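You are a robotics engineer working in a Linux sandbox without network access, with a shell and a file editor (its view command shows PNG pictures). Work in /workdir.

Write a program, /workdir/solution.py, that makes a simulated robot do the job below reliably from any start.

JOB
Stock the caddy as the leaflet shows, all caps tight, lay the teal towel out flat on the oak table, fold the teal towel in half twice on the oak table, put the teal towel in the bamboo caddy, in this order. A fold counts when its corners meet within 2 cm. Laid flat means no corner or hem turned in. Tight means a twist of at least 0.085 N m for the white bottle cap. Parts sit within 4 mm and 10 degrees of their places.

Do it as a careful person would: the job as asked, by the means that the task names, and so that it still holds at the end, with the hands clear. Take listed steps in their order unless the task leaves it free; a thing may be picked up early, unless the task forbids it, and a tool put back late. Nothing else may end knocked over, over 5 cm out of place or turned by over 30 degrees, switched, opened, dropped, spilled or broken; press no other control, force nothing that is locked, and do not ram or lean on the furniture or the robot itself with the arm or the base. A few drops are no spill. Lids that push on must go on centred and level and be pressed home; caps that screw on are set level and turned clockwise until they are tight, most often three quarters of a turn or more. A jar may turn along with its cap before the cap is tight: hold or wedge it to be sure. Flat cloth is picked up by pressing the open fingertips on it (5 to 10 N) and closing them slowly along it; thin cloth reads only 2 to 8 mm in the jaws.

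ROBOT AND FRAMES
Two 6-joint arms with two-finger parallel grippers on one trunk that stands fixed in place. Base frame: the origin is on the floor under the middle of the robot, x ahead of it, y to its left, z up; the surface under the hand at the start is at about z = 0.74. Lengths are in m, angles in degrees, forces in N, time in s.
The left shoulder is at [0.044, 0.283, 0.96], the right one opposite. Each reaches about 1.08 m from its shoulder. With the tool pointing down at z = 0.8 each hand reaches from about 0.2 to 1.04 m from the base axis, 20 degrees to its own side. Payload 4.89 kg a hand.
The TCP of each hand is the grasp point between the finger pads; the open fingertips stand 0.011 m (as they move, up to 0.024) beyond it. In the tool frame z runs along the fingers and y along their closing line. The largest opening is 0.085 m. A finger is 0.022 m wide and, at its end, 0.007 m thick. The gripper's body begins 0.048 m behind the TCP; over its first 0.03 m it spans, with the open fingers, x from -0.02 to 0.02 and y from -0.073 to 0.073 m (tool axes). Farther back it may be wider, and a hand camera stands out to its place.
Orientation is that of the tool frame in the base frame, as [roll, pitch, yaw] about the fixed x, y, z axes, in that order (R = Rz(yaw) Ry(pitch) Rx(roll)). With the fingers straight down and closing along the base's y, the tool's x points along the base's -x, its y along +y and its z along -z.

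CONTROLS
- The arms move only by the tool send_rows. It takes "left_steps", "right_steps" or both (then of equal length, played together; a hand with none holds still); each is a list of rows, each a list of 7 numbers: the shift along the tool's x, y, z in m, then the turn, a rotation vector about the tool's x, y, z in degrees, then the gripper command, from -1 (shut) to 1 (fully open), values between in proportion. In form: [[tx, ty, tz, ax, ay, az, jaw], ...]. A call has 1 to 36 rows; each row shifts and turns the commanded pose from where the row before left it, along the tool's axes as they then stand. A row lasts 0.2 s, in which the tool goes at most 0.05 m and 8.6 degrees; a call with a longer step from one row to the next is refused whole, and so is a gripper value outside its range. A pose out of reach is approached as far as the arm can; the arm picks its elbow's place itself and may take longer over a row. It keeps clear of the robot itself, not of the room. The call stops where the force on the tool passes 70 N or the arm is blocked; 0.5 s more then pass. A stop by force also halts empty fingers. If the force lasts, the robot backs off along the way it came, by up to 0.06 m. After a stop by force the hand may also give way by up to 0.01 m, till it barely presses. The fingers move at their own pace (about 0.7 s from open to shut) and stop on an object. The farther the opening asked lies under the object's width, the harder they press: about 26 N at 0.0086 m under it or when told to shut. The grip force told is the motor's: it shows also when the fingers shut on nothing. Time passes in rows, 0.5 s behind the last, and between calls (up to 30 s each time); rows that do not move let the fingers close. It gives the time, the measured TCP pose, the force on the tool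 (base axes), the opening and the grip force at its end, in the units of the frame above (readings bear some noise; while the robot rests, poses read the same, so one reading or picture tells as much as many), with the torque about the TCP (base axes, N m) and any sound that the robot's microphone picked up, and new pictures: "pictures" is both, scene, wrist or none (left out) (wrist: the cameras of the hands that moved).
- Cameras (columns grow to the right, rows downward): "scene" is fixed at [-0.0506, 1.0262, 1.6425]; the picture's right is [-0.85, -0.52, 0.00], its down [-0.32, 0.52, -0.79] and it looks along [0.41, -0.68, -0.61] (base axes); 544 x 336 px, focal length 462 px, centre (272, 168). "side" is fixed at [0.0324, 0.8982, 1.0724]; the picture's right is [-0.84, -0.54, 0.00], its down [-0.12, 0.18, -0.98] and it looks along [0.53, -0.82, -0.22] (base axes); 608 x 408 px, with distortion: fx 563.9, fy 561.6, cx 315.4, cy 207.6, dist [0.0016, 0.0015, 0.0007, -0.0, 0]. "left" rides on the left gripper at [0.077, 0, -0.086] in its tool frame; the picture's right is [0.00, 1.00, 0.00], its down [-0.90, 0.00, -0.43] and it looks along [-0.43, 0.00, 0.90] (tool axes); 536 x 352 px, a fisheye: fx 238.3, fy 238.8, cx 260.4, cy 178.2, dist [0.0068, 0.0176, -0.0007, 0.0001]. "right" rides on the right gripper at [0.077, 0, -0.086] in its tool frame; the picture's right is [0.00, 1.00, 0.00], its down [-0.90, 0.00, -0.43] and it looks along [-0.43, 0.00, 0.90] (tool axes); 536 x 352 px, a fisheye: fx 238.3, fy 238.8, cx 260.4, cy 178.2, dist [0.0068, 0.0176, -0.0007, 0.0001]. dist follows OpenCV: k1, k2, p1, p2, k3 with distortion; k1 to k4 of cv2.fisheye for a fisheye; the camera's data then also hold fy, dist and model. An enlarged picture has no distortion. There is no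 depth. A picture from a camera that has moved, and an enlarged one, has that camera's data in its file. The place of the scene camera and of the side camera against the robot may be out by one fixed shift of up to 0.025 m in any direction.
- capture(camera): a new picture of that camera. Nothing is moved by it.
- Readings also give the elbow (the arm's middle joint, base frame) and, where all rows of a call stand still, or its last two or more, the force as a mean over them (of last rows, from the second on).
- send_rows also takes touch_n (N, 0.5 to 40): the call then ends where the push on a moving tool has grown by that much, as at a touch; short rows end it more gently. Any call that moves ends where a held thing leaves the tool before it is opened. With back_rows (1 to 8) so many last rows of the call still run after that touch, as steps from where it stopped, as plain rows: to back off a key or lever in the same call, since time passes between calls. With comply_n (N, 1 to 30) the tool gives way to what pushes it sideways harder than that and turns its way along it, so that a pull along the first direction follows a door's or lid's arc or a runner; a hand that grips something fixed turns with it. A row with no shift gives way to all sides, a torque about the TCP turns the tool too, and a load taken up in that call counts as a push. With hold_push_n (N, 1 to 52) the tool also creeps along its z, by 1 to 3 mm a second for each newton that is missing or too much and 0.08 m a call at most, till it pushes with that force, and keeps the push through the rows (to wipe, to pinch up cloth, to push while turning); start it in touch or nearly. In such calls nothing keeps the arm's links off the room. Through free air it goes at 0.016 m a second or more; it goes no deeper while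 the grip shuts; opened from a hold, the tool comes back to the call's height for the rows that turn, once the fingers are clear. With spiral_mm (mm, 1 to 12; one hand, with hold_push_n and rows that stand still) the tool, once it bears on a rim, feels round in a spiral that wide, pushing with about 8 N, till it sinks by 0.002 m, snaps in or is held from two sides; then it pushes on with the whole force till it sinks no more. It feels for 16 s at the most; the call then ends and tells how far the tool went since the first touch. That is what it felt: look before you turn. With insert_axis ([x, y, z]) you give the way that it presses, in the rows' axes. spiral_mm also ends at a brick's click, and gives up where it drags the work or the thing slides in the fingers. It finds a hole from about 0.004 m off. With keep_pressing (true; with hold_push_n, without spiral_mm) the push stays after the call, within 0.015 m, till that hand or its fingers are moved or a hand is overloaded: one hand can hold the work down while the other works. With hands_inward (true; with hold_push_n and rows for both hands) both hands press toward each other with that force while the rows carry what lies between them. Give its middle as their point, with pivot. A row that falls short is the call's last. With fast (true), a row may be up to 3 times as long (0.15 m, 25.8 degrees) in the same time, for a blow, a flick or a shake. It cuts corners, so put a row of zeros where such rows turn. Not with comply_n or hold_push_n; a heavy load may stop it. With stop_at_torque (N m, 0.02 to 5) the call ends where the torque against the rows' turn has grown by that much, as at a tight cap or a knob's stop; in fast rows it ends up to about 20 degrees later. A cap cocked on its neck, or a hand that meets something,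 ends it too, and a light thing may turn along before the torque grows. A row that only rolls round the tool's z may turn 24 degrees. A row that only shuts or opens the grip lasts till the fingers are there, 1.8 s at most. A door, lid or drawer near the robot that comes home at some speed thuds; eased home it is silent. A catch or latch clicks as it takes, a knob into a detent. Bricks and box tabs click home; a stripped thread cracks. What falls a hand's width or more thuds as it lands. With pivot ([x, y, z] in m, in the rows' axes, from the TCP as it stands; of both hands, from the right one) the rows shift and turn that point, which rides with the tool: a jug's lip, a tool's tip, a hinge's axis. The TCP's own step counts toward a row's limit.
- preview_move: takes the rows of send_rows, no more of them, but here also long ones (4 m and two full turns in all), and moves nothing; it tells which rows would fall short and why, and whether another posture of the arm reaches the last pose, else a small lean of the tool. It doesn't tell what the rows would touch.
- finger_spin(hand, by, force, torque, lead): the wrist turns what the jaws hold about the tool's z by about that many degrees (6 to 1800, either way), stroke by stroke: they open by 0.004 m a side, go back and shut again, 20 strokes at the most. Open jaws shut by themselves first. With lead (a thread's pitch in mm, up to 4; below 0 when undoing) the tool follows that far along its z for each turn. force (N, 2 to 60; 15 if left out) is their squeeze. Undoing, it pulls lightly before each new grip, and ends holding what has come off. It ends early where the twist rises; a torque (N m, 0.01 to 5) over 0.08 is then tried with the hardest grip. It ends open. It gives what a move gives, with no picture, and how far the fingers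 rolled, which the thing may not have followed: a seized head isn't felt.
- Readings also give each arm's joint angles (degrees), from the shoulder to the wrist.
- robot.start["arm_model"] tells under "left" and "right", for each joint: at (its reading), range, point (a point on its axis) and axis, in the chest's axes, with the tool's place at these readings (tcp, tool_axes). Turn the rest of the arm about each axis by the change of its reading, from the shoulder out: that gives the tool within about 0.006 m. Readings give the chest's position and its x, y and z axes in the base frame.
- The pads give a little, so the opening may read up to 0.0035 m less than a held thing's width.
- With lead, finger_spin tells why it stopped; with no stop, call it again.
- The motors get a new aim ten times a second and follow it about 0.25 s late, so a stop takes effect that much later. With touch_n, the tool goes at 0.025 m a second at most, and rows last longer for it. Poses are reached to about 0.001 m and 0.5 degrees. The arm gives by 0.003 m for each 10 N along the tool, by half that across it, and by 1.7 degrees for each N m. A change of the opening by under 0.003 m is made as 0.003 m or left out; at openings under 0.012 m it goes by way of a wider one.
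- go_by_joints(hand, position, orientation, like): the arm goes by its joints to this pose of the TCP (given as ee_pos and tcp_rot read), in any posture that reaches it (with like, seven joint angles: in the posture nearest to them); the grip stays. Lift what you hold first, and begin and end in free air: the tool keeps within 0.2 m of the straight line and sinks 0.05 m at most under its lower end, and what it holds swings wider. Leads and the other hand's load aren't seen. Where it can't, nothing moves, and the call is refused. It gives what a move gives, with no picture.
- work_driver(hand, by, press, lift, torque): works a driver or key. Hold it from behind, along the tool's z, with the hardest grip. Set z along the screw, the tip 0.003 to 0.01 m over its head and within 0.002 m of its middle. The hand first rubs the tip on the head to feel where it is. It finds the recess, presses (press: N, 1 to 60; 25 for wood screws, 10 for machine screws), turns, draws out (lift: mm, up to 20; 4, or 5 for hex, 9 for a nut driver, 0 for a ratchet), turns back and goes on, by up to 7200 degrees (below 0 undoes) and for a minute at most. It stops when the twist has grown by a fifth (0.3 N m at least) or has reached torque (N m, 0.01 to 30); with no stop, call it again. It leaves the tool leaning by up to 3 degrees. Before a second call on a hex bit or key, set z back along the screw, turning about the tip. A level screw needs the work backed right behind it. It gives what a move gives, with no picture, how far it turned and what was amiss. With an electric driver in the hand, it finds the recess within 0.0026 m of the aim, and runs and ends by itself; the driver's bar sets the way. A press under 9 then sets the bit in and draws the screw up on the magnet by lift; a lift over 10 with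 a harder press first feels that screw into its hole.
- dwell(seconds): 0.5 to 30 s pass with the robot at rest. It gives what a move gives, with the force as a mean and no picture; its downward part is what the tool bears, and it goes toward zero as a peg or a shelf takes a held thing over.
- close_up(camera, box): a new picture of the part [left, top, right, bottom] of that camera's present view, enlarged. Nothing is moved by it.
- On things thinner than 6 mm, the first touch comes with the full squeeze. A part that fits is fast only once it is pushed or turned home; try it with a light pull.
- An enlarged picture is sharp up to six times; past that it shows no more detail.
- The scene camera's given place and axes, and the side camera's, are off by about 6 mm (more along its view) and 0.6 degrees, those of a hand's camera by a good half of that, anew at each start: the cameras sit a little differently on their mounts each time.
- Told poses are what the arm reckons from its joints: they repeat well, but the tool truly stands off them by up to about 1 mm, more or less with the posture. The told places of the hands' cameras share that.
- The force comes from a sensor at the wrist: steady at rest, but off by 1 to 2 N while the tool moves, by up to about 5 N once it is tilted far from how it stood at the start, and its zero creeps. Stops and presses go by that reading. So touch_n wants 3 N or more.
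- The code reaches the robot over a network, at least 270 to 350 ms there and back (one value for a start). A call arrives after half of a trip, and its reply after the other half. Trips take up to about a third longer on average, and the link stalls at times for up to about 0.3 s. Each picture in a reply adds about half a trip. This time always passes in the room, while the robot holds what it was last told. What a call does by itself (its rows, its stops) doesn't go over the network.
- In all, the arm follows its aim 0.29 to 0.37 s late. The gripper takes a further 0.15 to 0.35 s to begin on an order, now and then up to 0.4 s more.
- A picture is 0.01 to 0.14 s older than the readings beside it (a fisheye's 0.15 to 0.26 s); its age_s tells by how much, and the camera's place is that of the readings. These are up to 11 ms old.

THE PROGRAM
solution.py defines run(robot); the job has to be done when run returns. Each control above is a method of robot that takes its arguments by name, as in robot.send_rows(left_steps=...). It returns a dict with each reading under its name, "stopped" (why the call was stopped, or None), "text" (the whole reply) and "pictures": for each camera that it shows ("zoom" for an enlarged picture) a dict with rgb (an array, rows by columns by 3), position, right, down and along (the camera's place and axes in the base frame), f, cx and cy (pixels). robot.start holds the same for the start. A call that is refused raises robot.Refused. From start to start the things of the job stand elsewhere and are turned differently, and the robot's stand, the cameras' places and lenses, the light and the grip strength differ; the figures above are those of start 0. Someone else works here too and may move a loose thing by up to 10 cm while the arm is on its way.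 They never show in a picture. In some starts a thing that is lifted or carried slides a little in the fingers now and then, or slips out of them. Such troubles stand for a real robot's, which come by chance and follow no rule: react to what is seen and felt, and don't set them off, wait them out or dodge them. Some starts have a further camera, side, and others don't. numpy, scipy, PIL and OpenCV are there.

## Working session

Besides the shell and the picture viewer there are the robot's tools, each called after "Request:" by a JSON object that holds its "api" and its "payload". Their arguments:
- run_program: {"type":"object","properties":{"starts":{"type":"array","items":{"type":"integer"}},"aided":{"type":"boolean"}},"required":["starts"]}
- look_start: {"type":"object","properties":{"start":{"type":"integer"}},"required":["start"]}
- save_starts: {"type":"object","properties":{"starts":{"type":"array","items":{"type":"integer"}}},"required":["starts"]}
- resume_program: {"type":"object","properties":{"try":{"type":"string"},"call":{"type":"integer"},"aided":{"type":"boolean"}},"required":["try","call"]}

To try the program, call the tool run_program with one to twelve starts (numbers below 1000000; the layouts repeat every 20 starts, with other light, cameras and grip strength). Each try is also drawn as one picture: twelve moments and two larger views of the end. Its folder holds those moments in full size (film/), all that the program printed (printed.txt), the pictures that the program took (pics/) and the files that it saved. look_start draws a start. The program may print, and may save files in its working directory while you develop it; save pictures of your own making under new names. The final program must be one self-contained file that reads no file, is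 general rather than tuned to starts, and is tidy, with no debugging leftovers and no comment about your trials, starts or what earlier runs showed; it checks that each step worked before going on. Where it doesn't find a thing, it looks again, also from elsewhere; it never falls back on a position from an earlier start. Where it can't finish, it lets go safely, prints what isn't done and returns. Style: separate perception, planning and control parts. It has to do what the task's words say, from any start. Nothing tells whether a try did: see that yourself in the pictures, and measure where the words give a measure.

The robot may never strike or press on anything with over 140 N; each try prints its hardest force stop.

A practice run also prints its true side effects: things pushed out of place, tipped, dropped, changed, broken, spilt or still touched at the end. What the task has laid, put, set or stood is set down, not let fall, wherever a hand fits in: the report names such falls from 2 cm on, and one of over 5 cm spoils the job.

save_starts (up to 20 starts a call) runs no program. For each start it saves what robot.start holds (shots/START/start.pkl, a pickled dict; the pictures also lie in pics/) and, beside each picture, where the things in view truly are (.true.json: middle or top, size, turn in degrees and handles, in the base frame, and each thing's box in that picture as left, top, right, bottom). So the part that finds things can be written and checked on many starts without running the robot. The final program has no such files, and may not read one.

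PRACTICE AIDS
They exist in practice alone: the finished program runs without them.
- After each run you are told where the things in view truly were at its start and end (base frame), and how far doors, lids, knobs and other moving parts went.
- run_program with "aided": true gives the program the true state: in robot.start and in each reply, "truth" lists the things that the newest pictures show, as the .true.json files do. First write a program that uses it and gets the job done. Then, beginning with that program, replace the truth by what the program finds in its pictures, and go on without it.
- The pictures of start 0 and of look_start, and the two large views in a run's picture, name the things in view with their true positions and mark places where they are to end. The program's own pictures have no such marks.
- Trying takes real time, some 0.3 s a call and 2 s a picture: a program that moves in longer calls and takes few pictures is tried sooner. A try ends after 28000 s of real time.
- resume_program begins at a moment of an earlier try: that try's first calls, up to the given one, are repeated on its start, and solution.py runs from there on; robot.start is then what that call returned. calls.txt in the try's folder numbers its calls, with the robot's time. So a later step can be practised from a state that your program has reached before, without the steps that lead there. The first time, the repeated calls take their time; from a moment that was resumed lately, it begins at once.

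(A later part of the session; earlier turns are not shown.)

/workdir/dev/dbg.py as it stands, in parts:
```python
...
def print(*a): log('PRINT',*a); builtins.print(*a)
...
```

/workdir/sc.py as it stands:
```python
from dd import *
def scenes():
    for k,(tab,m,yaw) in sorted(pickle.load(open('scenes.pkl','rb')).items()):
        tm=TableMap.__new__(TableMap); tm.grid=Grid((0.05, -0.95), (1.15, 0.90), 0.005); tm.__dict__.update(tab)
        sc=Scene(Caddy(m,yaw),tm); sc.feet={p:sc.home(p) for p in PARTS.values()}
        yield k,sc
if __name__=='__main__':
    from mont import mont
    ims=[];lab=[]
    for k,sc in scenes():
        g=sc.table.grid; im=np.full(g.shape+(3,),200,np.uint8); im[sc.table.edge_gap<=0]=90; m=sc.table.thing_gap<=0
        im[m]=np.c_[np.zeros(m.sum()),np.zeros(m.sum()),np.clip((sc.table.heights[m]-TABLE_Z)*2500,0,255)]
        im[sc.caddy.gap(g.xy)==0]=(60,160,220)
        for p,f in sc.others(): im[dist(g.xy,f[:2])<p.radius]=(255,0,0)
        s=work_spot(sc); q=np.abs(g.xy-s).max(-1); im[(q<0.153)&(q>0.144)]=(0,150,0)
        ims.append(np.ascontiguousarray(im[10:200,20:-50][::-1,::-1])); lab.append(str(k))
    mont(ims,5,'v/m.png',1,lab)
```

Request:
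{"api": "run_program", "payload": {"starts": [100,101,102,103,104,105,106,107,108,109,110,111], "aided": false}}

```text
start 100: the program ran to its end; ended at 538 s after 230 calls; force stops 0; side effects: none; picture: runs/059_start100/film.png
truly, at the start (base frame, m): micellar water bottle middle [0.655, 0.315, 0.791], turned -21.0 degrees; cotton pad jar middle [0.704, 0.429, 0.773], turned -92.0 degrees; face brush middle [0.652, 0.24, 0.787], turned -131.0 degrees; white bottle cap middle [0.651, 0.1, 0.749], turned -39.0 degrees; bamboo jar lid middle [0.537, 0.36, 0.747], turned -105.0 degrees; brush cover middle [0.341, 0.321, 0.753], turned -180.0 degrees; teal towel middle [0.502, -0.344, 0.758], its own corners [[0.534, -0.282, 0.743], [0.533, -0.4, 0.743], [0.441, -0.49, 0.743], [0.466, -0.247, 0.743]], 40% lying open; oak table top [0.588, 0.03, 0.74], turned -90.0 degrees; bamboo caddy top [0.388, 0.175, 0.75], turned -90.0 degrees; bamboo caddy middle [0.428, 0.175, 0.756], turned -90.0 degrees; leaflet middle [0.807, 0.152, 0.873], turned -89.0 degrees; dust cover middle [0.553, 0.545, 0.745], turned -90.0 degrees; purple colour pan middle [0.473, 0.545, 0.745], turned -90.0 degrees; orange colour pan middle [0.393, 0.545, 0.745], turned -90.0 degrees; yellow dish middle [0.623, -0.62, 0.751], turned -90.0 degrees; dust cover middle [0.553, 0.62, 0.745], turned -90.0 degrees
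truly, at the end (base frame, m): micellar water bottle middle [0.535, 0.241, 0.801], turned -153.0 degrees; cotton pad jar middle [0.534, 0.176, 0.783], turned 115.0 degrees; face brush middle [0.533, 0.105, 0.797], turned 177.0 degrees; white bottle cap middle [0.535, 0.241, 0.849], turned 74.0 degrees; bamboo jar lid middle [0.534, 0.176, 0.815], turned 165.0 degrees; brush cover middle [0.533, 0.105, 0.839], turned -105.0 degrees; teal towel middle [0.384, 0.175, 0.763], its own corners [[0.317, 0.237, 0.753], [0.31, 0.235, 0.771], [0.303, 0.237, 0.763], [0.308, 0.24, 0.758]], 27% lying open; oak table top [0.588, 0.03, 0.74], turned -90.0 degrees; bamboo caddy top [0.388, 0.175, 0.75], turned -90.0 degrees; hair claw middle [0.468, -0.63, 0.792], turned -20.0 degrees; purple colour pan middle [0.473, 0.545, 0.745], turned -90.0 degrees; orange colour pan middle [0.393, 0.545, 0.745], turned -90.0 degrees; cream pot middle [0.358, -0.64, 0.785], turned -90.0 degrees; dust cover middle [0.553, 0.545, 0.745], turned -90.0 degrees; dust cover middle [0.318, 0.545, 0.745], turned -90.0 degrees; pink colour pan middle [0.473, 0.62, 0.745], turned -90.0 degrees
done

start 101: the program ran to its end; ended at 522 s after 226 calls; force stops 0; side effects: none; picture: runs/059_start101/film.png
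truly, at the start (base frame, m): micellar water bottle middle [0.674, 0.394, 0.791], turned 44.0 degrees; cotton pad jar middle [0.508, 0.339, 0.773], turned -162.0 degrees; face brush middle [0.599, 0.128, 0.787], turned 10.0 degrees; white bottle cap middle [0.445, 0.274, 0.749], turned 81.0 degrees; bamboo jar lid middle [0.63, 0.015, 0.747], turned -172.0 degrees; brush cover middle [0.594, 0.261, 0.753], turned -71.0 degrees; teal towel middle [0.587, -0.405, 0.758], its own corners [[0.606, -0.329, 0.743], [0.616, -0.456, 0.743], [0.547, -0.552, 0.77], [0.553, -0.312, 0.743]], 37% lying open; oak table top [0.588, -0.02, 0.74], turned -90.0 degrees; bamboo caddy top [0.367, 0.104, 0.75], turned -86.0 degrees; leaflet middle [0.812, 0.083, 0.873], turned -90.0 degrees; bamboo caddy middle [0.407, 0.106, 0.756], turned -86.0 degrees; dust cover middle [0.553, 0.495, 0.745], turned -90.0 degrees; purple colour pan middle [0.473, 0.495, 0.745], turned -90.0 degrees; dust cover middle [0.553, 0.57, 0.745], turned -90.0 degrees; orange colour pan middle [0.393, 0.495, 0.745], turned -90.0 degrees
truly, at the end (base frame, m): micellar water bottle middle [0.509, 0.18, 0.801], turned -106.0 degrees; cotton pad jar middle [0.512, 0.114, 0.783], turned 112.0 degrees; face brush middle [0.518, 0.043, 0.797], turned 14.0 degrees; white bottle cap middle [0.509, 0.18, 0.849], turned -116.0 degrees; bamboo jar lid middle [0.512, 0.114, 0.815], turned 80.0 degrees; brush cover middle [0.518, 0.043, 0.839], turned -67.0 degrees; teal towel middle [0.365, 0.111, 0.762], its own corners [[0.29, 0.167, 0.774], [0.288, 0.182, 0.769], [0.289, 0.181, 0.758], [0.3, 0.174, 0.753]], 27% lying open; oak table top [0.588, -0.02, 0.74], turned -90.0 degrees; bamboo caddy top [0.367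, 0.104, 0.75], turned -86.0 degrees; purple colour pan middle [0.473, 0.495, 0.745], turned -90.0 degrees; orange colour pan middle [0.393, 0.495, 0.745], turned -90.0 degrees; dust cover middle [0.553, 0.495, 0.745], turned -90.0 degrees; pink colour pan middle [0.473, 0.57, 0.745], turned -90.0 degrees; dust cover middle [0.318, 0.495, 0.745], turned -90.0 degrees; red colour pan middle [0.393, 0.57, 0.745], turned -90.0 degrees; hair claw middle [0.468, -0.68, 0.792], turned -20.0 degrees
done

start 102: the program ran to its end; ended at 646 s after 288 calls; force stops 0; side effects: none; picture: runs/059_start102/film.png
truly, at the start (base frame, m): micellar water bottle middle [0.416, 0.35, 0.791], turned 89.0 degrees; cotton pad jar middle [0.379, 0.436, 0.773], turned -20.0 degrees; face brush middle [0.724, 0.352, 0.787], turned -5.0 degrees; white bottle cap middle [0.47, 0.431, 0.749], turned 93.0 degrees; bamboo jar lid middle [0.606, 0.446, 0.747], turned 156.0 degrees; brush cover middle [0.667, 0.223, 0.753], turned -99.0 degrees; teal towel middle [0.608, -0.428, 0.761], its own corners [[0.632, -0.336, 0.743], [0.667, -0.448, 0.743], [0.651, -0.488, 0.754], [0.537, -0.365, 0.743]], 34% lying open; oak table top [0.638, 0.03, 0.74], turned -90.0 degrees; bamboo caddy top [0.438, 0.175, 0.75], turned -90.0 degrees; bamboo caddy middle [0.478, 0.175, 0.756], turned -90.0 degrees; leaflet middle [0.864, 0.184, 0.873], turned -90.0 degrees; purple colour pan middle [0.523, 0.545, 0.745], turned -90.0 degrees; dust cover middle [0.603, 0.545, 0.745], turned -90.0 degrees; orange colour pan middle [0.443, 0.545, 0.745], turned -90.0 degrees; hair claw middle [0.518, -0.63, 0.792], turned -20.0 degrees; yellow dish middle [0.673, -0.62, 0.751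], turned -90.0 degrees
truly, at the end (base frame, m): micellar water bottle middle [0.582, 0.241, 0.801], turned -37.0 degrees; cotton pad jar middle [0.583, 0.175, 0.783], turned -159.0 degrees; face brush middle [0.584, 0.105, 0.797], turned -8.0 degrees; white bottle cap middle [0.582, 0.241, 0.849], turned -113.0 degrees; bamboo jar lid middle [0.583, 0.175, 0.815], turned 66.0 degrees; brush cover middle [0.584, 0.105, 0.839], turned -129.0 degrees; teal towel middle [0.438, 0.178, 0.762], its own corners [[0.368, 0.243, 0.753], [0.368, 0.24, 0.775], [0.363, 0.252, 0.766], [0.365, 0.249, 0.76]], 26% lying open; oak table top [0.638, 0.03, 0.74], turned -90.0 degrees; bamboo caddy top [0.438, 0.175, 0.75], turned -90.0 degrees; hair claw middle [0.518, -0.63, 0.792], turned -20.0 degrees; cream pot middle [0.408, -0.64, 0.785], turned -90.0 degrees; orange colour pan middle [0.443, 0.545, 0.745], turned -90.0 degrees; purple colour pan middle [0.523, 0.545, 0.745], turned -90.0 degrees; dust cover middle [0.368, 0.545, 0.745], turned -90.0 degrees; red colour pan middle [0.443, 0.62, 0.745], turned -90.0 degrees; dust cover middle [0.603, 0.545, 0.745], turned -90.0 degrees
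setback: stopped in row 6 (left hand): the held thing left the tool; the commanded pose is now the measured one
done

start 103: the program ran to its end; ended at 534 s after 234 calls; force stops 0; side effects: none; picture: runs/059_start103/film.png
truly, at the start (base frame, m): micellar water bottle middle [0.475, 0.453, 0.791], turned 126.0 degrees; cotton pad jar middle [0.624, 0.426, 0.773], turned -106.0 degrees; face brush middle [0.73, 0.29, 0.787], turned -58.0 degrees; white bottle cap middle [0.554, 0.438, 0.749], turned 43.0 degrees; bamboo jar lid middle [0.716, 0.421, 0.747], turned -23.0 degrees; brush cover middle [0.73, 0.145, 0.753], turned -118.0 degrees; teal towel middle [0.629, -0.336, 0.759], its own corners [[0.657, -0.256, 0.743], [0.651, -0.38, 0.743], [0.59, -0.483, 0.765], [0.593, -0.241, 0.743]], 36% lying open; oak table top [0.688, 0.08, 0.74], turned -90.0 degrees; bamboo caddy top [0.488, 0.225, 0.75], turned -90.0 degrees; bamboo caddy middle [0.528, 0.225, 0.756], turned -90.0 degrees; orange colour pan middle [0.493, 0.595, 0.745], turned -90.0 degrees; purple colour pan middle [0.573, 0.595, 0.745], turned -90.0 degrees; dust cover middle [0.418, 0.595, 0.745], turned -90.0 degrees; dust cover middle [0.653, 0.595, 0.745], turned -90.0 degrees; red colour pan middle [0.493, 0.67, 0.745], turned -90.0 degrees; pink colour pan middle [0.573, 0.67, 0.745], turned -90.0 degrees
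truly, at the end (base frame, m): micellar water bottle middle [0.634, 0.292, 0.801], turned 177.0 degrees; cotton pad jar middle [0.633, 0.226, 0.783], turned 165.0 degrees; face brush middle [0.633, 0.155, 0.797], turned -58.0 degrees; white bottle cap middle [0.634, 0.292, 0.849], turned -171.0 degrees; bamboo jar lid middle [0.633, 0.226, 0.815], turned 70.0 degrees; brush cover middle [0.633, 0.155, 0.839], turned -155.0 degrees; teal towel middle [0.487, 0.234, 0.762], its own corners [[0.415, 0.307, 0.753], [0.42, 0.288, 0.753], [0.419, 0.295, 0.772], [0.415, 0.309, 0.769]], 26% lying open; oak table top [0.688, 0.08, 0.74], turned -90.0 degrees; bamboo caddy top [0.488, 0.225, 0.75], turned -90.0 degrees; cream pot middle [0.458, -0.59, 0.785], turned -90.0 degrees; hair claw middle [0.568, -0.58, 0.792], turned -20.0 degrees; folded blue shorts middle [0.519, -0.645, 0.764], turned -89.0 degrees; orange colour pan middle [0.493, 0.595, 0.745], turned -90.0 degrees; dust cover middle [0.418, 0.595, 0.745], turned -90.0 degrees; folded purple shorts middle [0.511, -0.648, 0.748], turned -91.0 degrees; bamboo caddy middle [0.528, 0.225, 0.756], turned -90.0 degrees
done

start 104: the program ran to its end; ended at 690 s after 289 calls; force stops 0; side effects: none; picture: runs/059_start104/film.png
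truly, at the start (base frame, m): micellar water bottle middle [0.486, 0.394, 0.791], turned 164.0 degrees; cotton pad jar middle [0.496, 0.274, 0.773], turned -118.0 degrees; face brush middle [0.57, 0.281, 0.787], turned 118.0 degrees; white bottle cap middle [0.371, 0.276, 0.749], turned 45.0 degrees; bamboo jar lid middle [0.586, 0.38, 0.747], turned -142.0 degrees; brush cover middle [0.674, 0.131, 0.753], turned -154.0 degrees; teal towel middle [0.573, -0.402, 0.759], its own corners [[0.589, -0.326, 0.743], [0.619, -0.45, 0.743], [0.557, -0.569, 0.745], [0.522, -0.328, 0.743]], 40% lying open; oak table top [0.638, -0.02, 0.74], turned -90.0 degrees; bamboo caddy top [0.5, 0.017, 0.75], turned -6.0 degrees; bamboo caddy middle [0.505, 0.057, 0.756], turned -6.0 degrees; leaflet middle [0.844, 0.08, 0.873], turned -86.0 degrees; purple colour pan middle [0.523, 0.495, 0.745], turned -90.0 degrees; dust cover middle [0.603, 0.495, 0.745], turned -90.0 degrees; orange colour pan middle [0.443, 0.495, 0.745], turned -90.0 degrees
truly, at the end (base frame, m): micellar water bottle middle [0.45, 0.167, 0.801], turned 105.0 degrees; cotton pad jar middle [0.515, 0.161, 0.783], turned -123.0 degrees; face brush middle [0.586, 0.155, 0.797], turned 113.0 degrees; white bottle cap middle [0.45, 0.167, 0.849], turned 178.0 degrees; bamboo jar lid middle [0.515, 0.161, 0.815], turned -148.0 degrees; brush cover middle [0.586, 0.155, 0.839], turned 171.0 degrees; teal towel middle [0.5, 0.023, 0.762], its own corners [[0.423, -0.029, 0.753], [0.425, -0.037, 0.772], [0.416, -0.041, 0.764], [0.419, -0.039, 0.759]], 26% lying open; oak table top [0.638, -0.02, 0.74], turned -90.0 degrees; bamboo caddy top [0.5, 0.017, 0.75], turned -6.0 degrees; orange colour pan middle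 [0.443, 0.495, 0.745], turned -90.0 degrees; purple colour pan middle [0.523, 0.495, 0.745], turned -90.0 degrees; dust cover middle [0.368, 0.495, 0.745], turned -90.0 degrees; pink colour pan middle [0.523, 0.57, 0.745], turned -90.0 degrees; dust cover middle [0.603, 0.495, 0.745], turned -90.0 degrees; dust cover middle [0.368, 0.57, 0.745], turned -90.0 degrees; hair claw middle [0.518, -0.68, 0.792], turned -20.0 degrees
done

start 105: the program ran to its end; ended at 733 s after 316 calls; force stops 0; side effects: none; picture: runs/059_start105/film.png
truly, at the start (base frame, m): micellar water bottle middle [0.377, 0.391, 0.791], turned 171.0 degrees; cotton pad jar middle [0.51, 0.424, 0.773], turned -108.0 degrees; face brush middle [0.613, 0.33, 0.787], turned -102.0 degrees; white bottle cap middle [0.5, 0.315, 0.749], turned 42.0 degrees; bamboo jar lid middle [0.664, -0.048, 0.747], turned -80.0 degrees; brush cover middle [0.683, 0.15, 0.753], turned -74.0 degrees; teal towel middle [0.605, -0.447, 0.759], its own corners [[0.627, -0.362, 0.743], [0.642, -0.499, 0.743], [0.638, -0.561, 0.76], [0.57, -0.37, 0.743]], 32% lying open; oak table top [0.638, -0.02, 0.74], turned -90.0 degrees; bamboo caddy top [0.438, 0.125, 0.75], turned -90.0 degrees; leaflet middle [0.866, 0.135, 0.873], turned -88.0 degrees; bamboo caddy middle [0.478, 0.125, 0.756], turned -90.0 degrees; dust cover middle [0.603, 0.495, 0.745], turned -90.0 degrees; purple colour pan middle [0.523, 0.495, 0.745], turned -90.0 degrees; orange colour pan middle [0.443, 0.495, 0.745], turned -90.0 degrees; hair claw middle [0.518, -0.68, 0.792], turned -20.0 degrees; dust cover middle [0.603, 0.57, 0.745], turned -90.0 degrees
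truly, at the end (base frame, m): micellar water bottle middle [0.582, 0.193, 0.801], turned 45.0 degrees; cotton pad jar middle [0.583, 0.124, 0.783], turned -48.0 degrees; face brush middle [0.582, 0.055, 0.797], turned -101.0 degrees; white bottle cap middle [0.582, 0.193, 0.849], turned -168.0 degrees; bamboo jar lid middle [0.583, 0.124, 0.815], turned 9.0 degrees; brush cover middle [0.582, 0.055, 0.839], turned -89.0 degrees; teal towel middle [0.437, 0.137, 0.763], its own corners [[0.372, 0.198, 0.771], [0.369, 0.215, 0.764], [0.362, 0.208, 0.759], [0.371, 0.206, 0.753]], 26% lying open; oak table top [0.638, -0.02, 0.74], turned -90.0 degrees; bamboo caddy top [0.438, 0.125, 0.75], turned -90.0 degrees; orange colour pan middle [0.443, 0.495, 0.745], turned -90.0 degrees; purple colour pan middle [0.523, 0.495, 0.745], turned -90.0 degrees; dust cover middle [0.368, 0.495, 0.745], turned -90.0 degrees; red colour pan middle [0.443, 0.57, 0.745], turned -90.0 degrees; pink colour pan middle [0.523, 0.57, 0.745], turned -90.0 degrees; dust cover middle [0.603, 0.495, 0.745], turned -90.0 degrees; dust cover middle [0.368, 0.57, 0.745], turned -90.0 degrees
setback: the second fold is not neat
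done

start 106: the program ran to its end; ended at 578 s after 262 calls; force stops 0; side effects: none; picture: runs/059_start106/film.png
truly, at the start (base frame, m): micellar water bottle middle [0.606, 0.348, 0.791], turned -39.0 degrees; cotton pad jar middle [0.464, 0.365, 0.773], turned 171.0 degrees; face brush middle [0.625, 0.256, 0.787], turned 60.0 degrees; white bottle cap middle [0.576, 0.431, 0.749], turned -61.0 degrees; bamboo jar lid middle [0.339, 0.449, 0.747], turned 106.0 degrees; brush cover middle [0.624, 0.157, 0.753], turned -166.0 degrees; teal towel middle [0.564, -0.401, 0.76], its own corners [[0.588, -0.311, 0.745], [0.612, -0.447, 0.743], [0.567, -0.538, 0.784], [0.474, -0.309, 0.743]], 39% lying open; oak table top [0.588, 0.03, 0.74], turned -90.0 degrees; bamboo caddy top [0.388, 0.175, 0.75], turned -90.0 degrees; bamboo caddy middle [0.428, 0.175, 0.756], turned -90.0 degrees; dust cover middle [0.553, 0.545, 0.745], turned -90.0 degrees; purple colour pan middle [0.473, 0.545, 0.745], turned -90.0 degrees; leaflet middle [0.784, 0.086, 0.873], turned -93.0 degrees; orange colour pan middle [0.393, 0.545, 0.745], turned -90.0 degrees; dust cover middle [0.553, 0.62, 0.745], turned -90.0 degrees; pink colour pan middle [0.473, 0.62, 0.745], turned -90.0 degrees
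truly, at the end (base frame, m): micellar water bottle middle [0.535, 0.241, 0.801], turned 37.0 degrees; cotton pad jar middle [0.534, 0.174, 0.783], turned 81.0 degrees; face brush middle [0.534, 0.106, 0.797], turned 90.0 degrees; white bottle cap middle [0.535, 0.241, 0.849], turned 112.0 degrees; bamboo jar lid middle [0.534, 0.174, 0.815], turned -35.0 degrees; brush cover middle [0.534, 0.106, 0.839], turned -159.0 degrees; teal towel middle [0.39, 0.179, 0.762], its own corners [[0.323, 0.243, 0.753], [0.32, 0.242, 0.771], [0.316, 0.253, 0.764], [0.316, 0.253, 0.758]], 27% lying open; oak table top [0.588, 0.03, 0.74], turned -90.0 degrees; bamboo caddy top [0.388, 0.175, 0.75], turned -90.0 degrees; hair claw middle [0.468, -0.63, 0.792], turned -20.0 degrees; purple colour pan middle [0.473, 0.545, 0.745], turned -90.0 degrees; orange colour pan middle [0.393, 0.545, 0.745], turned -90.0 degrees; cream pot middle [0.358, -0.64, 0.785], turned -90.0 degrees; dust cover middle [0.553, 0.545, 0.745], turned -90.0 degrees; dust cover middle [0.318, 0.545, 0.745], turned -90.0 degrees; pink colour pan middle [0.473, 0.62, 0.745], turned -90.0 degrees
setback: stopped in row 14 (left hand): the held thing left the tool; the commanded pose is now the measured one
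done

start 107: the program ran to its end; ended at 570 s after 248 calls; force stops 0; side effects: none; picture: runs/059_start107/film.png
truly, at the start (base frame, m): micellar water bottle middle [0.408, 0.305, 0.791], turned -96.0 degrees; cotton pad jar middle [0.523, 0.337, 0.773], turned 180.0 degrees; face brush middle [0.493, -0.061, 0.787], turned -169.0 degrees; white bottle cap middle [0.627, 0.258, 0.749], turned 180.0 degrees; bamboo jar lid middle [0.311, 0.314, 0.747], turned -150.0 degrees; brush cover middle [0.482, 0.412, 0.753], turned 77.0 degrees; teal towel middle [0.58, -0.429, 0.758], its own corners [[0.595, -0.346, 0.743], [0.63, -0.472, 0.742], [0.569, -0.591, 0.758], [0.541, -0.359, 0.743]], 39% lying open; oak table top [0.588, -0.02, 0.74], turned -90.0 degrees; bamboo caddy top [0.388, 0.125, 0.75], turned -90.0 degrees; bamboo caddy middle [0.428, 0.125, 0.756], turned -90.0 degrees; leaflet middle [0.78, 0.205, 0.873], turned -95.0 degrees; purple colour pan middle [0.473, 0.495, 0.745], turned -90.0 degrees; dust cover middle [0.553, 0.495, 0.745], turned -90.0 degrees; orange colour pan middle [0.393, 0.495, 0.745], turned -90.0 degrees
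truly, at the end (base frame, m): micellar water bottle middle [0.535, 0.191, 0.801], turned 116.0 degrees; cotton pad jar middle [0.533, 0.125, 0.783], turned -91.0 degrees; face brush middle [0.534, 0.055, 0.797], turned -170.0 degrees; white bottle cap middle [0.535, 0.191, 0.849], turned -50.0 degrees; bamboo jar lid middle [0.533, 0.125, 0.815], turned 142.0 degrees; brush cover middle [0.534, 0.055, 0.839], turned 76.0 degrees; teal towel middle [0.387, 0.133, 0.762], its own corners [[0.316, 0.201, 0.76], [0.316, 0.198, 0.754], [0.312, 0.191, 0.773], [0.316, 0.202, 0.771]], 26% lying open; oak table top [0.588, -0.02, 0.74], turned -90.0 degrees; bamboo caddy top [0.388, 0.125, 0.75], turned -90.0 degrees; purple colour pan middle [0.473, 0.495, 0.745], turned -90.0 degrees; orange colour pan middle [0.393, 0.495, 0.745], turned -90.0 degrees; dust cover middle [0.553, 0.495, 0.745], turned -90.0 degrees; pink colour pan middle [0.473, 0.57, 0.745], turned -90.0 degrees; dust cover middle [0.318, 0.495, 0.745], turned -90.0 degrees; red colour pan middle [0.393, 0.57, 0.745], turned -90.0 degrees; hair claw middle [0.468, -0.68, 0.792], turned -20.0 degrees
done

start 108: the program ran to its end; ended at 514 s after 226 calls; force stops 0; side effects: none; picture: runs/059_start108/film.png
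truly, at the start (base frame, m): micellar water bottle middle [0.635, 0.337, 0.791], turned 43.0 degrees; cotton pad jar middle [0.716, 0.217, 0.773], turned -112.0 degrees; face brush middle [0.567, 0.354, 0.787], turned 61.0 degrees; white bottle cap middle [0.673, 0.088, 0.749], turned 155.0 degrees; bamboo jar lid middle [0.491, 0.371, 0.747], turned -48.0 degrees; brush cover middle [0.411, 0.281, 0.753], turned 94.0 degrees; teal towel middle [0.562, -0.438, 0.76], its own corners [[0.58, -0.358, 0.747], [0.605, -0.484, 0.743], [0.552, -0.584, 0.775], [0.467, -0.343, 0.743]], 40% lying open; oak table top [0.638, -0.02, 0.74], turned -90.0 degrees; bamboo caddy top [0.438, 0.125, 0.75], turned -90.0 degrees; bamboo caddy middle [0.478, 0.125, 0.756], turned -90.0 degrees; purple colour pan middle [0.523, 0.495, 0.745], turned -90.0 degrees; orange colour pan middle [0.443, 0.495, 0.745], turned -90.0 degrees; leaflet middle [0.867, 0.12, 0.873], turned -90.0 degrees
truly, at the end (base frame, m): micellar water bottle middle [0.585, 0.191, 0.801], turned 48.0 degrees; cotton pad jar middle [0.583, 0.125, 0.783], turned 154.0 degrees; face brush middle [0.582, 0.056, 0.797], turned 62.0 degrees; white bottle cap middle [0.585, 0.191, 0.849], turned -89.0 degrees; bamboo jar lid middle [0.583, 0.125, 0.815], turned -138.0 degrees; brush cover middle [0.582, 0.056, 0.839], turned 154.0 degrees; teal towel middle [0.44, 0.129, 0.762], its own corners [[0.377, 0.192, 0.753], [0.368, 0.191, 0.769], [0.364, 0.205, 0.762], [0.371, 0.203, 0.757]], 27% lying open; oak table top [0.638, -0.02, 0.74], turned -90.0 degrees; bamboo caddy top [0.438, 0.125, 0.75], turned -90.0 degrees; orange colour pan middle [0.443, 0.495, 0.745], turned -90.0 degrees; purple colour pan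 middle [0.523, 0.495, 0.745], turned -90.0 degrees; dust cover middle [0.368, 0.495, 0.745], turned -90.0 degrees; red colour pan middle [0.443, 0.57, 0.745], turned -90.0 degrees; pink colour pan middle [0.523, 0.57, 0.745], turned -90.0 degrees; hair claw middle [0.518, -0.68, 0.792], turned -20.0 degrees; dust cover middle [0.368, 0.57, 0.745], turned -90.0 degrees
done

start 109: the program ran to its end; ended at 540 s after 230 calls; force stops 0; side effects: none; picture: runs/059_start109/film.png
truly, at the start (base frame, m): micellar water bottle middle [0.326, 0.535, 0.791], turned 147.0 degrees; cotton pad jar middle [0.565, 0.067, 0.773], turned 163.0 degrees; face brush middle [0.491, 0.446, 0.787], turned 22.0 degrees; white bottle cap middle [0.411, 0.519, 0.749], turned 2.0 degrees; bamboo jar lid middle [0.531, 0.554, 0.747], turned 61.0 degrees; brush cover middle [0.615, 0.331, 0.753], turned -70.0 degrees; teal towel middle [0.531, -0.326, 0.76], its own corners [[0.543, -0.241, 0.743], [0.578, -0.367, 0.742], [0.569, -0.405, 0.782], [0.444, -0.23, 0.743]], 34% lying open; oak table top [0.588, 0.13, 0.74], turned -90.0 degrees; bamboo caddy top [0.388, 0.275, 0.75], turned -90.0 degrees; dust cover middle [0.553, 0.645, 0.745], turned -90.0 degrees; purple colour pan middle [0.473, 0.645, 0.745], turned -90.0 degrees; orange colour pan middle [0.393, 0.645, 0.745], turned -90.0 degrees; dust cover middle [0.553, 0.72, 0.745], turned -90.0 degrees; pink colour pan middle [0.473, 0.72, 0.745], turned -90.0 degrees; red colour pan middle [0.393, 0.72, 0.745], turned -90.0 degrees; dust cover middle [0.318, 0.645, 0.745], turned -90.0 degrees
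truly, at the end (base frame, m): micellar water bottle middle [0.532, 0.342, 0.801], turned 9.0 degrees; cotton pad jar middle [0.535, 0.276, 0.783], turned 73.0 degrees; face brush middle [0.534, 0.205, 0.797], turned 22.0 degrees; white bottle cap middle [0.532, 0.342, 0.849], turned 140.0 degrees; bamboo jar lid middle [0.535, 0.276, 0.815], turned -48.0 degrees; brush cover middle [0.534, 0.205, 0.839], turned -108.0 degrees; teal towel middle [0.387, 0.276, 0.762], its own corners [[0.321, 0.341, 0.753], [0.317, 0.34, 0.771], [0.315, 0.353, 0.765], [0.317, 0.351, 0.759]], 26% lying open; oak table top [0.588, 0.13, 0.74], turned -90.0 degrees; bamboo caddy top [0.388, 0.275, 0.75], turned -90.0 degrees; hair claw middle [0.468, -0.53, 0.792], turned -20.0 degrees; cream pot middle [0.358, -0.54, 0.785], turned -90.0 degrees; folded blue shorts middle [0.419, -0.595, 0.764], turned -89.0 degrees; folded purple shorts middle [0.411, -0.598, 0.748], turned -91.0 degrees; bamboo caddy middle [0.428, 0.275, 0.756], turned -90.0 degrees; yellow dish middle [0.623, -0.52, 0.751], turned -90.0 degrees; purple colour pan middle [0.473, 0.645, 0.745], turned -90.0 degrees
done

start 110: the program ran to its end; ended at 583 s after 244 calls; force stops 0; side effects: none; picture: runs/059_start110/film.png
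truly, at the start (base frame, m): micellar water bottle middle [0.477, 0.394, 0.791], turned -102.0 degrees; cotton pad jar middle [0.715, -0.066, 0.773], turned -40.0 degrees; face brush middle [0.787, 0.24, 0.787], turned 161.0 degrees; white bottle cap middle [0.631, 0.264, 0.749], turned 10.0 degrees; bamboo jar lid middle [0.547, 0.319, 0.747], turned -6.0 degrees; brush cover middle [0.766, 0.177, 0.753], turned -117.0 degrees; teal towel middle [0.674, -0.472, 0.761], its own corners [[0.691, -0.408, 0.743], [0.709, -0.527, 0.743], [0.641, -0.581, 0.796], [0.631, -0.369, 0.743]], 35% lying open; oak table top [0.738, -0.02, 0.74], turned -90.0 degrees; bamboo caddy top [0.538, 0.125, 0.75], turned -90.0 degrees; bamboo caddy middle [0.578, 0.125, 0.756], turned -90.0 degrees; purple colour pan middle [0.623, 0.495, 0.745], turned -90.0 degrees; orange colour pan middle [0.543, 0.495, 0.745], turned -90.0 degrees; dust cover middle [0.703, 0.495, 0.745], turned -90.0 degrees; leaflet middle [0.953, 0.094, 0.873], turned -93.0 degrees; dust cover middle [0.468, 0.495, 0.745], turned -90.0 degrees; hair claw middle [0.618, -0.68, 0.792], turned -20.0 degrees
truly, at the end (base frame, m): micellar water bottle middle [0.685, 0.19, 0.801], turned 156.0 degrees; cotton pad jar middle [0.683, 0.126, 0.783], turned 49.0 degrees; face brush middle [0.683, 0.056, 0.797], turned 161.0 degrees; white bottle cap middle [0.685, 0.19, 0.849], turned -89.0 degrees; bamboo jar lid middle [0.683, 0.126, 0.815], turned -97.0 degrees; brush cover middle [0.683, 0.056, 0.839], turned -143.0 degrees; teal towel middle [0.54, 0.131, 0.762], its own corners [[0.472, 0.194, 0.774], [0.47, 0.21, 0.769], [0.467, 0.201, 0.758], [0.48, 0.2, 0.753]], 27% lying open; oak table top [0.738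, -0.02, 0.74], turned -90.0 degrees; bamboo caddy top [0.538, 0.125, 0.75], turned -90.0 degrees; dust cover middle [0.468, 0.495, 0.745], turned -90.0 degrees; orange colour pan middle [0.543, 0.495, 0.745], turned -90.0 degrees; dust cover middle [0.468, 0.57, 0.745], turned -90.0 degrees; red colour pan middle [0.543, 0.57, 0.745], turned -90.0 degrees; cream pot middle [0.508, -0.69, 0.785], turned -90.0 degrees; purple colour pan middle [0.623, 0.495, 0.745], turned -90.0 degrees; pink colour pan middle [0.623, 0.57, 0.745], turned -90.0 degrees
done

start 111: the program ran to its end; ended at 483 s after 217 calls; force stops 0; side effects: none; picture: runs/059_start111/film.png
truly, at the start (base frame, m): micellar water bottle middle [0.474, 0.37, 0.791], turned 86.0 degrees; cotton pad jar middle [0.372, 0.32, 0.773], turned -80.0 degrees; face brush middle [0.755, 0.229, 0.787], turned 85.0 degrees; white bottle cap middle [0.563, 0.289, 0.749], turned 32.0 degrees; bamboo jar lid middle [0.717, 0.291, 0.747], turned -88.0 degrees; brush cover middle [0.752, -0.004, 0.753], turned 151.0 degrees; teal towel middle [0.633, -0.411, 0.758], its own corners [[0.645, -0.332, 0.743], [0.68, -0.452, 0.742], [0.623, -0.578, 0.744], [0.536, -0.317, 0.743]], 41% lying open; oak table top [0.688, -0.02, 0.74], turned -90.0 degrees; bamboo caddy top [0.488, 0.125, 0.75], turned -90.0 degrees; bamboo caddy middle [0.528, 0.125, 0.756], turned -90.0 degrees; orange colour pan middle [0.493, 0.495, 0.745], turned -90.0 degrees; purple colour pan middle [0.573, 0.495, 0.745], turned -90.0 degrees
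truly, at the end (base frame, m): micellar water bottle middle [0.634, 0.193, 0.801], turned 155.0 degrees; cotton pad jar middle [0.634, 0.126, 0.783], turned -170.0 degrees; face brush middle [0.634, 0.056, 0.797], turned 85.0 degrees; white bottle cap middle [0.634, 0.193, 0.849], turned -159.0 degrees; bamboo jar lid middle [0.634, 0.126, 0.815], turned -178.0 degrees; brush cover middle [0.634, 0.056, 0.839], turned 150.0 degrees; teal towel middle [0.484, 0.126, 0.763], its own corners [[0.421, 0.19, 0.753], [0.407, 0.183, 0.77], [0.4, 0.186, 0.763], [0.407, 0.192, 0.759]], 27% lying open; oak table top [0.688, -0.02, 0.74], turned -90.0 degrees; bamboo caddy top [0.488, 0.125, 0.75], turned -90.0 degrees; orange colour pan middle [0.493, 0.495, 0.745], turned -90.0 degrees; dust cover middle [0.418, 0.495, 0.745], turned -90.0 degrees; purple colour pan middle [0.573, 0.495, 0.745], turned -90.0 degrees; red colour pan middle [0.493, 0.57, 0.745], turned -90.0 degrees; dust cover middle [0.418, 0.57, 0.745], turned -90.0 degrees; cream pot middle [0.458, -0.69, 0.785], turned -90.0 degrees; pink colour pan middle [0.573, 0.57, 0.745], turned -90.0 degrees
done
```

```bash
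cd /workdir && cp solution.py solution_059.py && python3 - <<'EOF'
import cv2,glob,numpy as np
fs=[sorted(glob.glob(f'runs/058_start{s}/z{t}_*.png'))[-1] for s,t in((64,'FOLD1'),(64,'FOLD2'),(64,'STOW'),(67,'STOW'),(73,'STOW'),(77,'STOW'))]
ims=[cv2.imread(f) for f in fs]; print([i.shape for i in ims])
ims=[cv2.resize(i,(int(i.shape[1]*480/max(i.shape[:2])),int(i.shape[0]*480/max(i.shape[:2]))),interpolation=cv2.INTER_AREA) for i in ims]
ims=[np.pad(i,((0,480-i.shape[0]),(0,480-i.shape[1]),(0,0))) for i in ims]
cv2.imwrite('v/m.png',np.vstack([np.hstack(ims[:3]),np.hstack(ims[3:])]))
EOF
grep -h FOLDLEAN runs/058_start*/log.txt | tr '\n' ' '
```

```text
[(536, 536, 3), (536, 536, 3), (536, 536, 3), (536, 536, 3), (536, 536, 3), (536, 536, 3)]
   FOLDLEAN 35    FOLDLEAN 45    FOLDLEAN 30    FOLDLEAN 35    FOLDLEAN 45    FOLDLEAN 45    FOLDLEAN 45    FOLDLEAN 45    FOLDLEAN 45    FOLDLEAN 45    FOLDLEAN 20    FOLDLEAN 25    FOLDLEAN 45 
```

View /workdir/v/m.png

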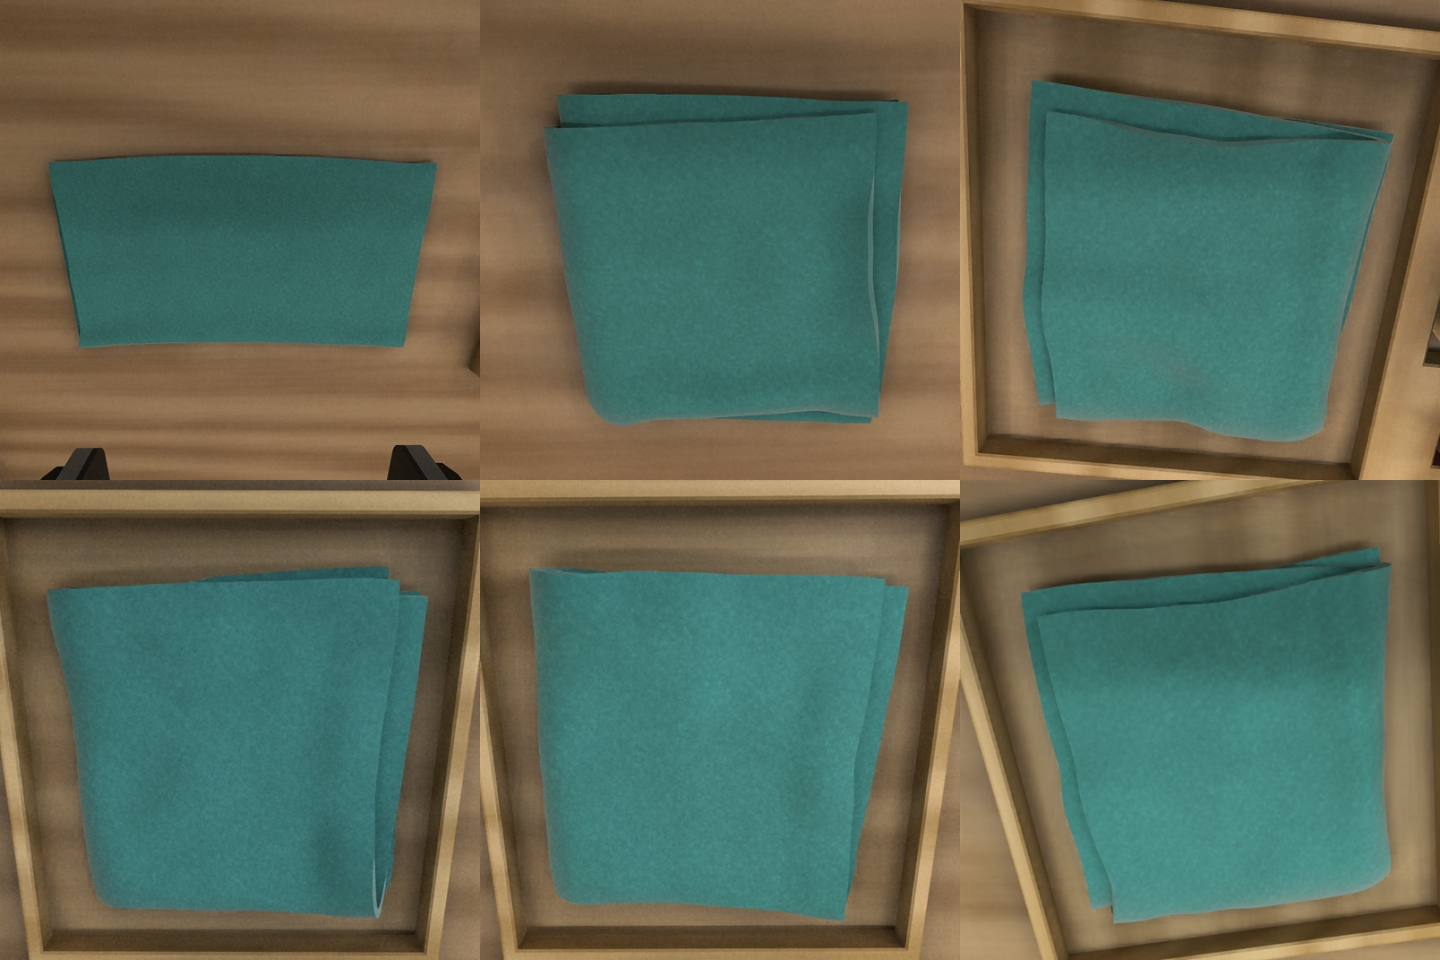

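```bash
cd /workdir && cat sc2.py; export OMP_NUM_THREADS=1 OPENBLAS_NUM_THREADS=1; python3 sc2.py 2>&1 | cut -c1-200; cat dev/xf.py; ls dev
```

```text
from sc import *
def clear(sc,poses,op):
    out=[]
    for (p0,a0),(p1,a1) in zip(poses,poses[1:]):
        for t in np.linspace(0,1,5):
            a=a0@turn(Rotation.from_matrix(a0.T@a1).as_rotvec(degrees=True),t)
            out.append(sc.clearance(p0+t*(p1-p0)+hand_points(op)@a.T))
    return 1000*min(out)
def letgo(pose,back):
    p,a=pose; q=p-back*a[:,2]; return [pose,(q,a),(q+vec(0,0,0.06),downward(yaw_of(a)))]
for k,sc in scenes():
    s=work_spot(sc); P=doubling_path(sc,s,0.256); lean=np.degrees(np.arccos(-P['left'][-1][1][2,2]))
    corners=s+0.15*np.array([[1,1],[-1,1],[-1,-1],[1,-1.]]); pin=crease_pinches(corners)
    box=s+vec(-0.012,0)+np.array([[.075,.15],[-.075,.15],[-.075,-.15],[.075,-.15]]); ep=end_pinch(box,8); way=fold_way(box)
    arc=arc_path(ep.point,landing(box[:2].mean(0)-0.016*way,way),ARC_UP+ARC_DOWN)
    lay={w:hem_path(s-vec(w*0.158,0),w,LAY_OUT,HEM_SPAN) for w in(-1,1)}
    print(k,s,'lean %.0f'%lean,'pinch %.0f'%clear(sc,[fingertips_at(pin['left'].point,h,pin['left'].axes) for h in(0.1,0)],0.042),
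      'lay1 %.0f %.0f'%tuple(clear(sc,P[h]+letgo(P[h][-1],0.03),0.03) for h in SIDES),'arc %.0f'%clear(sc,arc+letgo(arc[-1],0.07),0.025),
      'spread',[round(clear(sc,lay[w][h]+letgo(lay[w][h][-1],0.07),0.03)) for w in(-1,1) for h in SIDES])
0 [ 0.5 -0.2] lean 35 pinch 68 lay1 14 95 arc 20 spread [75, 75, 30, 89]
1 [ 0.5  -0.26] lean 35 pinch 61 lay1 14 95 arc 22 spread [75, 75, 30, 89]
2 [ 0.505 -0.2  ] lean 45 pinch 72 lay1 21 56 arc 41 spread [35, 30, 65, 66]
3 [ 0.555 -0.15 ] lean 40 pinch 72 lay1 23 55 arc 41 spread [59, 30, 65, 63]
4 [ 0.505 -0.32 ] lean 30 pinch 60 lay1 54 35 arc 31 spread [30, 30, 63, 36]
5 [ 0.505 -0.25 ] lean 45 pinch 72 lay1 21 56 arc 41 spread [30, 30, 65, 71]
6 [ 0.495 -0.315] lean 35 pinch 142 lay1 42 25 arc 50 spread [70, 2, 40, 35]
7 [ 0.5  -0.25] lean 45 pinch 68 lay1 39 100 arc 20 spread [75, 75, 39, 89]
8 [ 0.51 -0.25] lean 40 pinch 72 lay1 35 55 arc 37 spread [35, 30, 66, 66]
9 [ 0.5 -0.1] lean 45 pinch 68 lay1 60 105 arc 20 spread [85, 105, 80, 105]
10 [ 0.605 -0.25 ] lean 20 pinch 67 lay1 45 53 arc 34 spread [45, 30, 47, 63]
11 [ 0.555 -0.25 ] lean 35 pinch 72 lay1 55 55 arc 41 spread [30, 30, 65, 63]
12 [ 0.5   -0.165] lean 45 pinch 120 lay1 30 49 arc 61 spread [67, 40, 35, 55]
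13 [ 0.505 -0.15 ] lean 45 pinch 72 lay1 49 56 arc 41 spread [30, 30, 65, 66]
14 [ 0.5   -0.345] lean 25 pinch 67 lay1 68 31 arc 44 spread [74, 35, 46, 35]
15 [ 0.5 -0.2] lean 40 pinch 68 lay1 13 100 arc 20 spread [75, 75, 42, 89]
16 [ 0.495 -0.25 ] lean 35 pinch 70 lay1 14 90 arc 21 spread [69, 70, 30, 88]
17 [ 0.5  -0.33] lean 30 pinch 61 lay1 51 39 arc 33 spread [74, 35, 35, 40]
18 [ 0.505 -0.15 ] lean 40 pinch 72 lay1 30 55 arc 41 spread [59, 30, 65, 66]
19 [ 0.5   -0.245] lean 45 pinch 60 lay1 47 22 arc 30 spread [75, 35, 79, 35]
np.set_printoptions(precision=0, suppress=True, linewidth=200)
mm=lambda x:str((np.array(x)*1000).round().astype(int).tolist()).replace(' ','')
class F(TowelHandler):
    def __init__(s, robot, rig=None):
        s.rig = rig or Rig(robot); s.ims = []; s.robot = robot; s.tried=[]
        s.true(); s.spot=s.c[:,:2].mean(0); s.spot[0]=0.5; s.place=s.spot
    def true(s, hand='right', keep=False):
        rep = s.robot.capture(camera=hand); s.rig.state.update(rep)
        if keep: s.add(rep['pictures'][hand]['rgb'][60:352,45:475])
        t = [t for t in rep['truth'] if t['name'] == 'teal towel']
        if t: s.c = np.array(t[0]['own_corners']); s.open=t[0]['lies_open']
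        return s.c
    def add(s, rgb):
        k = min(300 / rgb.shape[1], 210 / rgb.shape[0]); im = cv2.resize(rgb, None, fx=k, fy=k, interpolation=cv2.INTER_AREA)
        s.ims.append(np.pad(im, ((0, 210 - im.shape[0]), (0, 300 - im.shape[1]), (0, 0))))
        ims = s.ims + [s.ims[0] * 0] * (-len(s.ims) % 5)
        cv2.imwrite('x.png', np.vstack([np.hstack(ims[k:k + 5]) for k in range(0, len(ims), 5)])[..., ::-1])
    def ident(s):
        c=s.true(); o=np.argsort(-c[:,1]).reshape(2,2); s.id=[int(k) for h in o for k in h[np.argsort(-c[h,0])]]
        q=c[s.id][[0,1,3,2],:2]; s.sides=dist(q,np.roll(q,-1,0)); return q
    def strip(s,keep=False):
        c=s.true(keep=keep)[s.id]; w=unit((c[0]+c[1]-c[2]-c[3])[:2]); R=np.array([-left_of(w),w]).T
        return 'L %s R %s at %s'%(mm(vec((c[1]-c[0])[:2]@R,c[1,2]-c[0,2])),mm(vec((c[3]-c[2])[:2]@R,c[3,2]-c[2,2])),mm(c[[0,2],:2]-s.spot))
    def fold1(s,twist=12,lean=(0,0),stations=LAY_DOUBLED,drift=0,show=False,off=(0,0),opening=0.042):
        global CREASE_TWIST
        rig=s.rig; CREASE_TWIST=twist; pinches=crease_pinches(s.ident())
        for p,o in zip(pinches.values(),off): p.point=p.point+vec(o,0); p.opening=opening
        s.pinch(pinches); w=[rig.width(h) for h in SIDES]
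        span=dist(*(p.point for p in pinches.values()))
        laying={h:[fingertips_at(s.spot+vec(st[0],side*span/2+(st[2] if len(st)>2 else 0)),st[1],leaned(vec(1,0),l)@downward(-90*side)) for st in stations] for (h,side),l in zip(SIDES.items(),lean)}
        rig.move({h:[rig.raised(h,TABLE_Z+0.13),laying[h][0]] for h in SIDES},step=0.02,settle=2)
        if show: print('   hang',s.strip())
        rig.move(laying,step=0.015)
        if show: print('   low',s.strip())
        rig.grip(SIDES,0.03); rig.move({h:[(rig.position(h)+vec(0.02,0,0.02),None),(rig.position(h)+vec(0.02,0,0.08),downward(-90*SIDES[h]))] for h in SIDES},step=0.03)
        return w
    def wipe(s,shifts,push,inset=(0.10,0.04)):
        rig=s.rig; c=s.true()[s.id]; pts={'left':c[1,:2]+vec(inset[0],-inset[1]),'right':c[3,:2]+vec(inset[0],inset[1])}
        P={h:Pinch(pts[h],-90*SIDES[h],0.0) for h in shifts}
        rig.aims.update(dict.fromkeys(P,0.0))
        rig.move({h:[rig.raised(h,TABLE_Z+0.08),fingertips_at(p.point,0.06,p.axes),fingertips_at(p.point,0.028,p.axes)] for h,p in P.items()})
        rig.press(P,push,rows=6); z=[rig.position(h)[2]-TABLE_Z-0.024 for h in P]
        rig.try_move({h:[(rig.position(h)+vec(shifts[h],0),None)] for h in P},step=0.004,settle=1)
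        rig.move({h:[rig.raised(h,TABLE_Z+0.10)] for h in P})
        return mm(z)
    def unfold(s):
        for k in range(3):
            c=s.true()[s.id]; P={'left':Pinch(c[1,:2]+vec(0.022,-0.022),-90,0.04,5),'right':Pinch(c[3,:2]+vec(0.022,0.022),90,0.04,5)}
            try: s.pinch(P)
            except Setback: pass
            w=[s.rig.width(h) for h in SIDES]
            if all(0.0015<x<0.006 for x in w): break
            s.rig.grip(SIDES,0.05,stages=6,hold_push_n=5); s.rig.move({h:[s.rig.raised(h,TABLE_Z+0.1)] for h in SIDES})
        else: print('unfold failed',w); return False
        s.pinch=lambda p:None; s.spread(P,-1); del s.pinch
        s.ident()
        if s.sides.min()<0.288 or s.open<0.95: print('not flat',mm(s.sides),s.open); return False
        return True

    def square(s,tag,keep=True):
        o=s.look(0.27,0.02); b=o.box(vec(0,1)); c=s.true(keep=keep)[np.array(s.id)[[0,1,3,2]]]; way=fold_way(b)
        print(tag,'spread %.0f'%(1000*max(dist(a[:2],b[:2]) for a in c for b in c)),mm(np.c_[(c[1:,:2]-c[0,:2])@np.array([-left_of(way),way]).T,c[1:,2]-c[0,2]]),'box',mm(dist(b,np.roll(b,-1,0))),'r%.3f'%o.roughness)
        return b
    def move_square(s,b):
        rig=s.rig; p=bundle_pinch(b,16); rig.travel({'right':(vec(0.45,-0.55,1.08),downward())}); print('  4 layers',s.pinch_layers('left',p,4),rig.width('left'))
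        back=fold_way(b); end=p.point
        P=[fingertips_at(end+t*back,h,leaned(back,l)@downward(p.yaw)) for t,h,l in INTO_TRAY]
        rig.move({'left':[rig.raised('left',TABLE_Z+0.22),(at_height(P[0][0],TABLE_Z+0.22),P[0][1])]},step=0.025,settle=1)
        rig.move({'left':P},step=0.015); rig.try_move({'left':[(rig.position('left')-vec(0,0,0.04),None)]},touch_n=6); s.smooth_out('left',0.08)
    def rest(s):
        s.place=s.true()[:,:2].mean(0)+vec(0.07,0); s.fold_second(); s.move_square(s.square('fold2')); s.square('moved')
base.py
dbg.py
exp.py
exp015.py
exp022.py
exp048.py
expc.py
run_flat.py
run_fold.py
run_stock.py
tw.py
xb.py
xd.py
xf.py
xs.py
```

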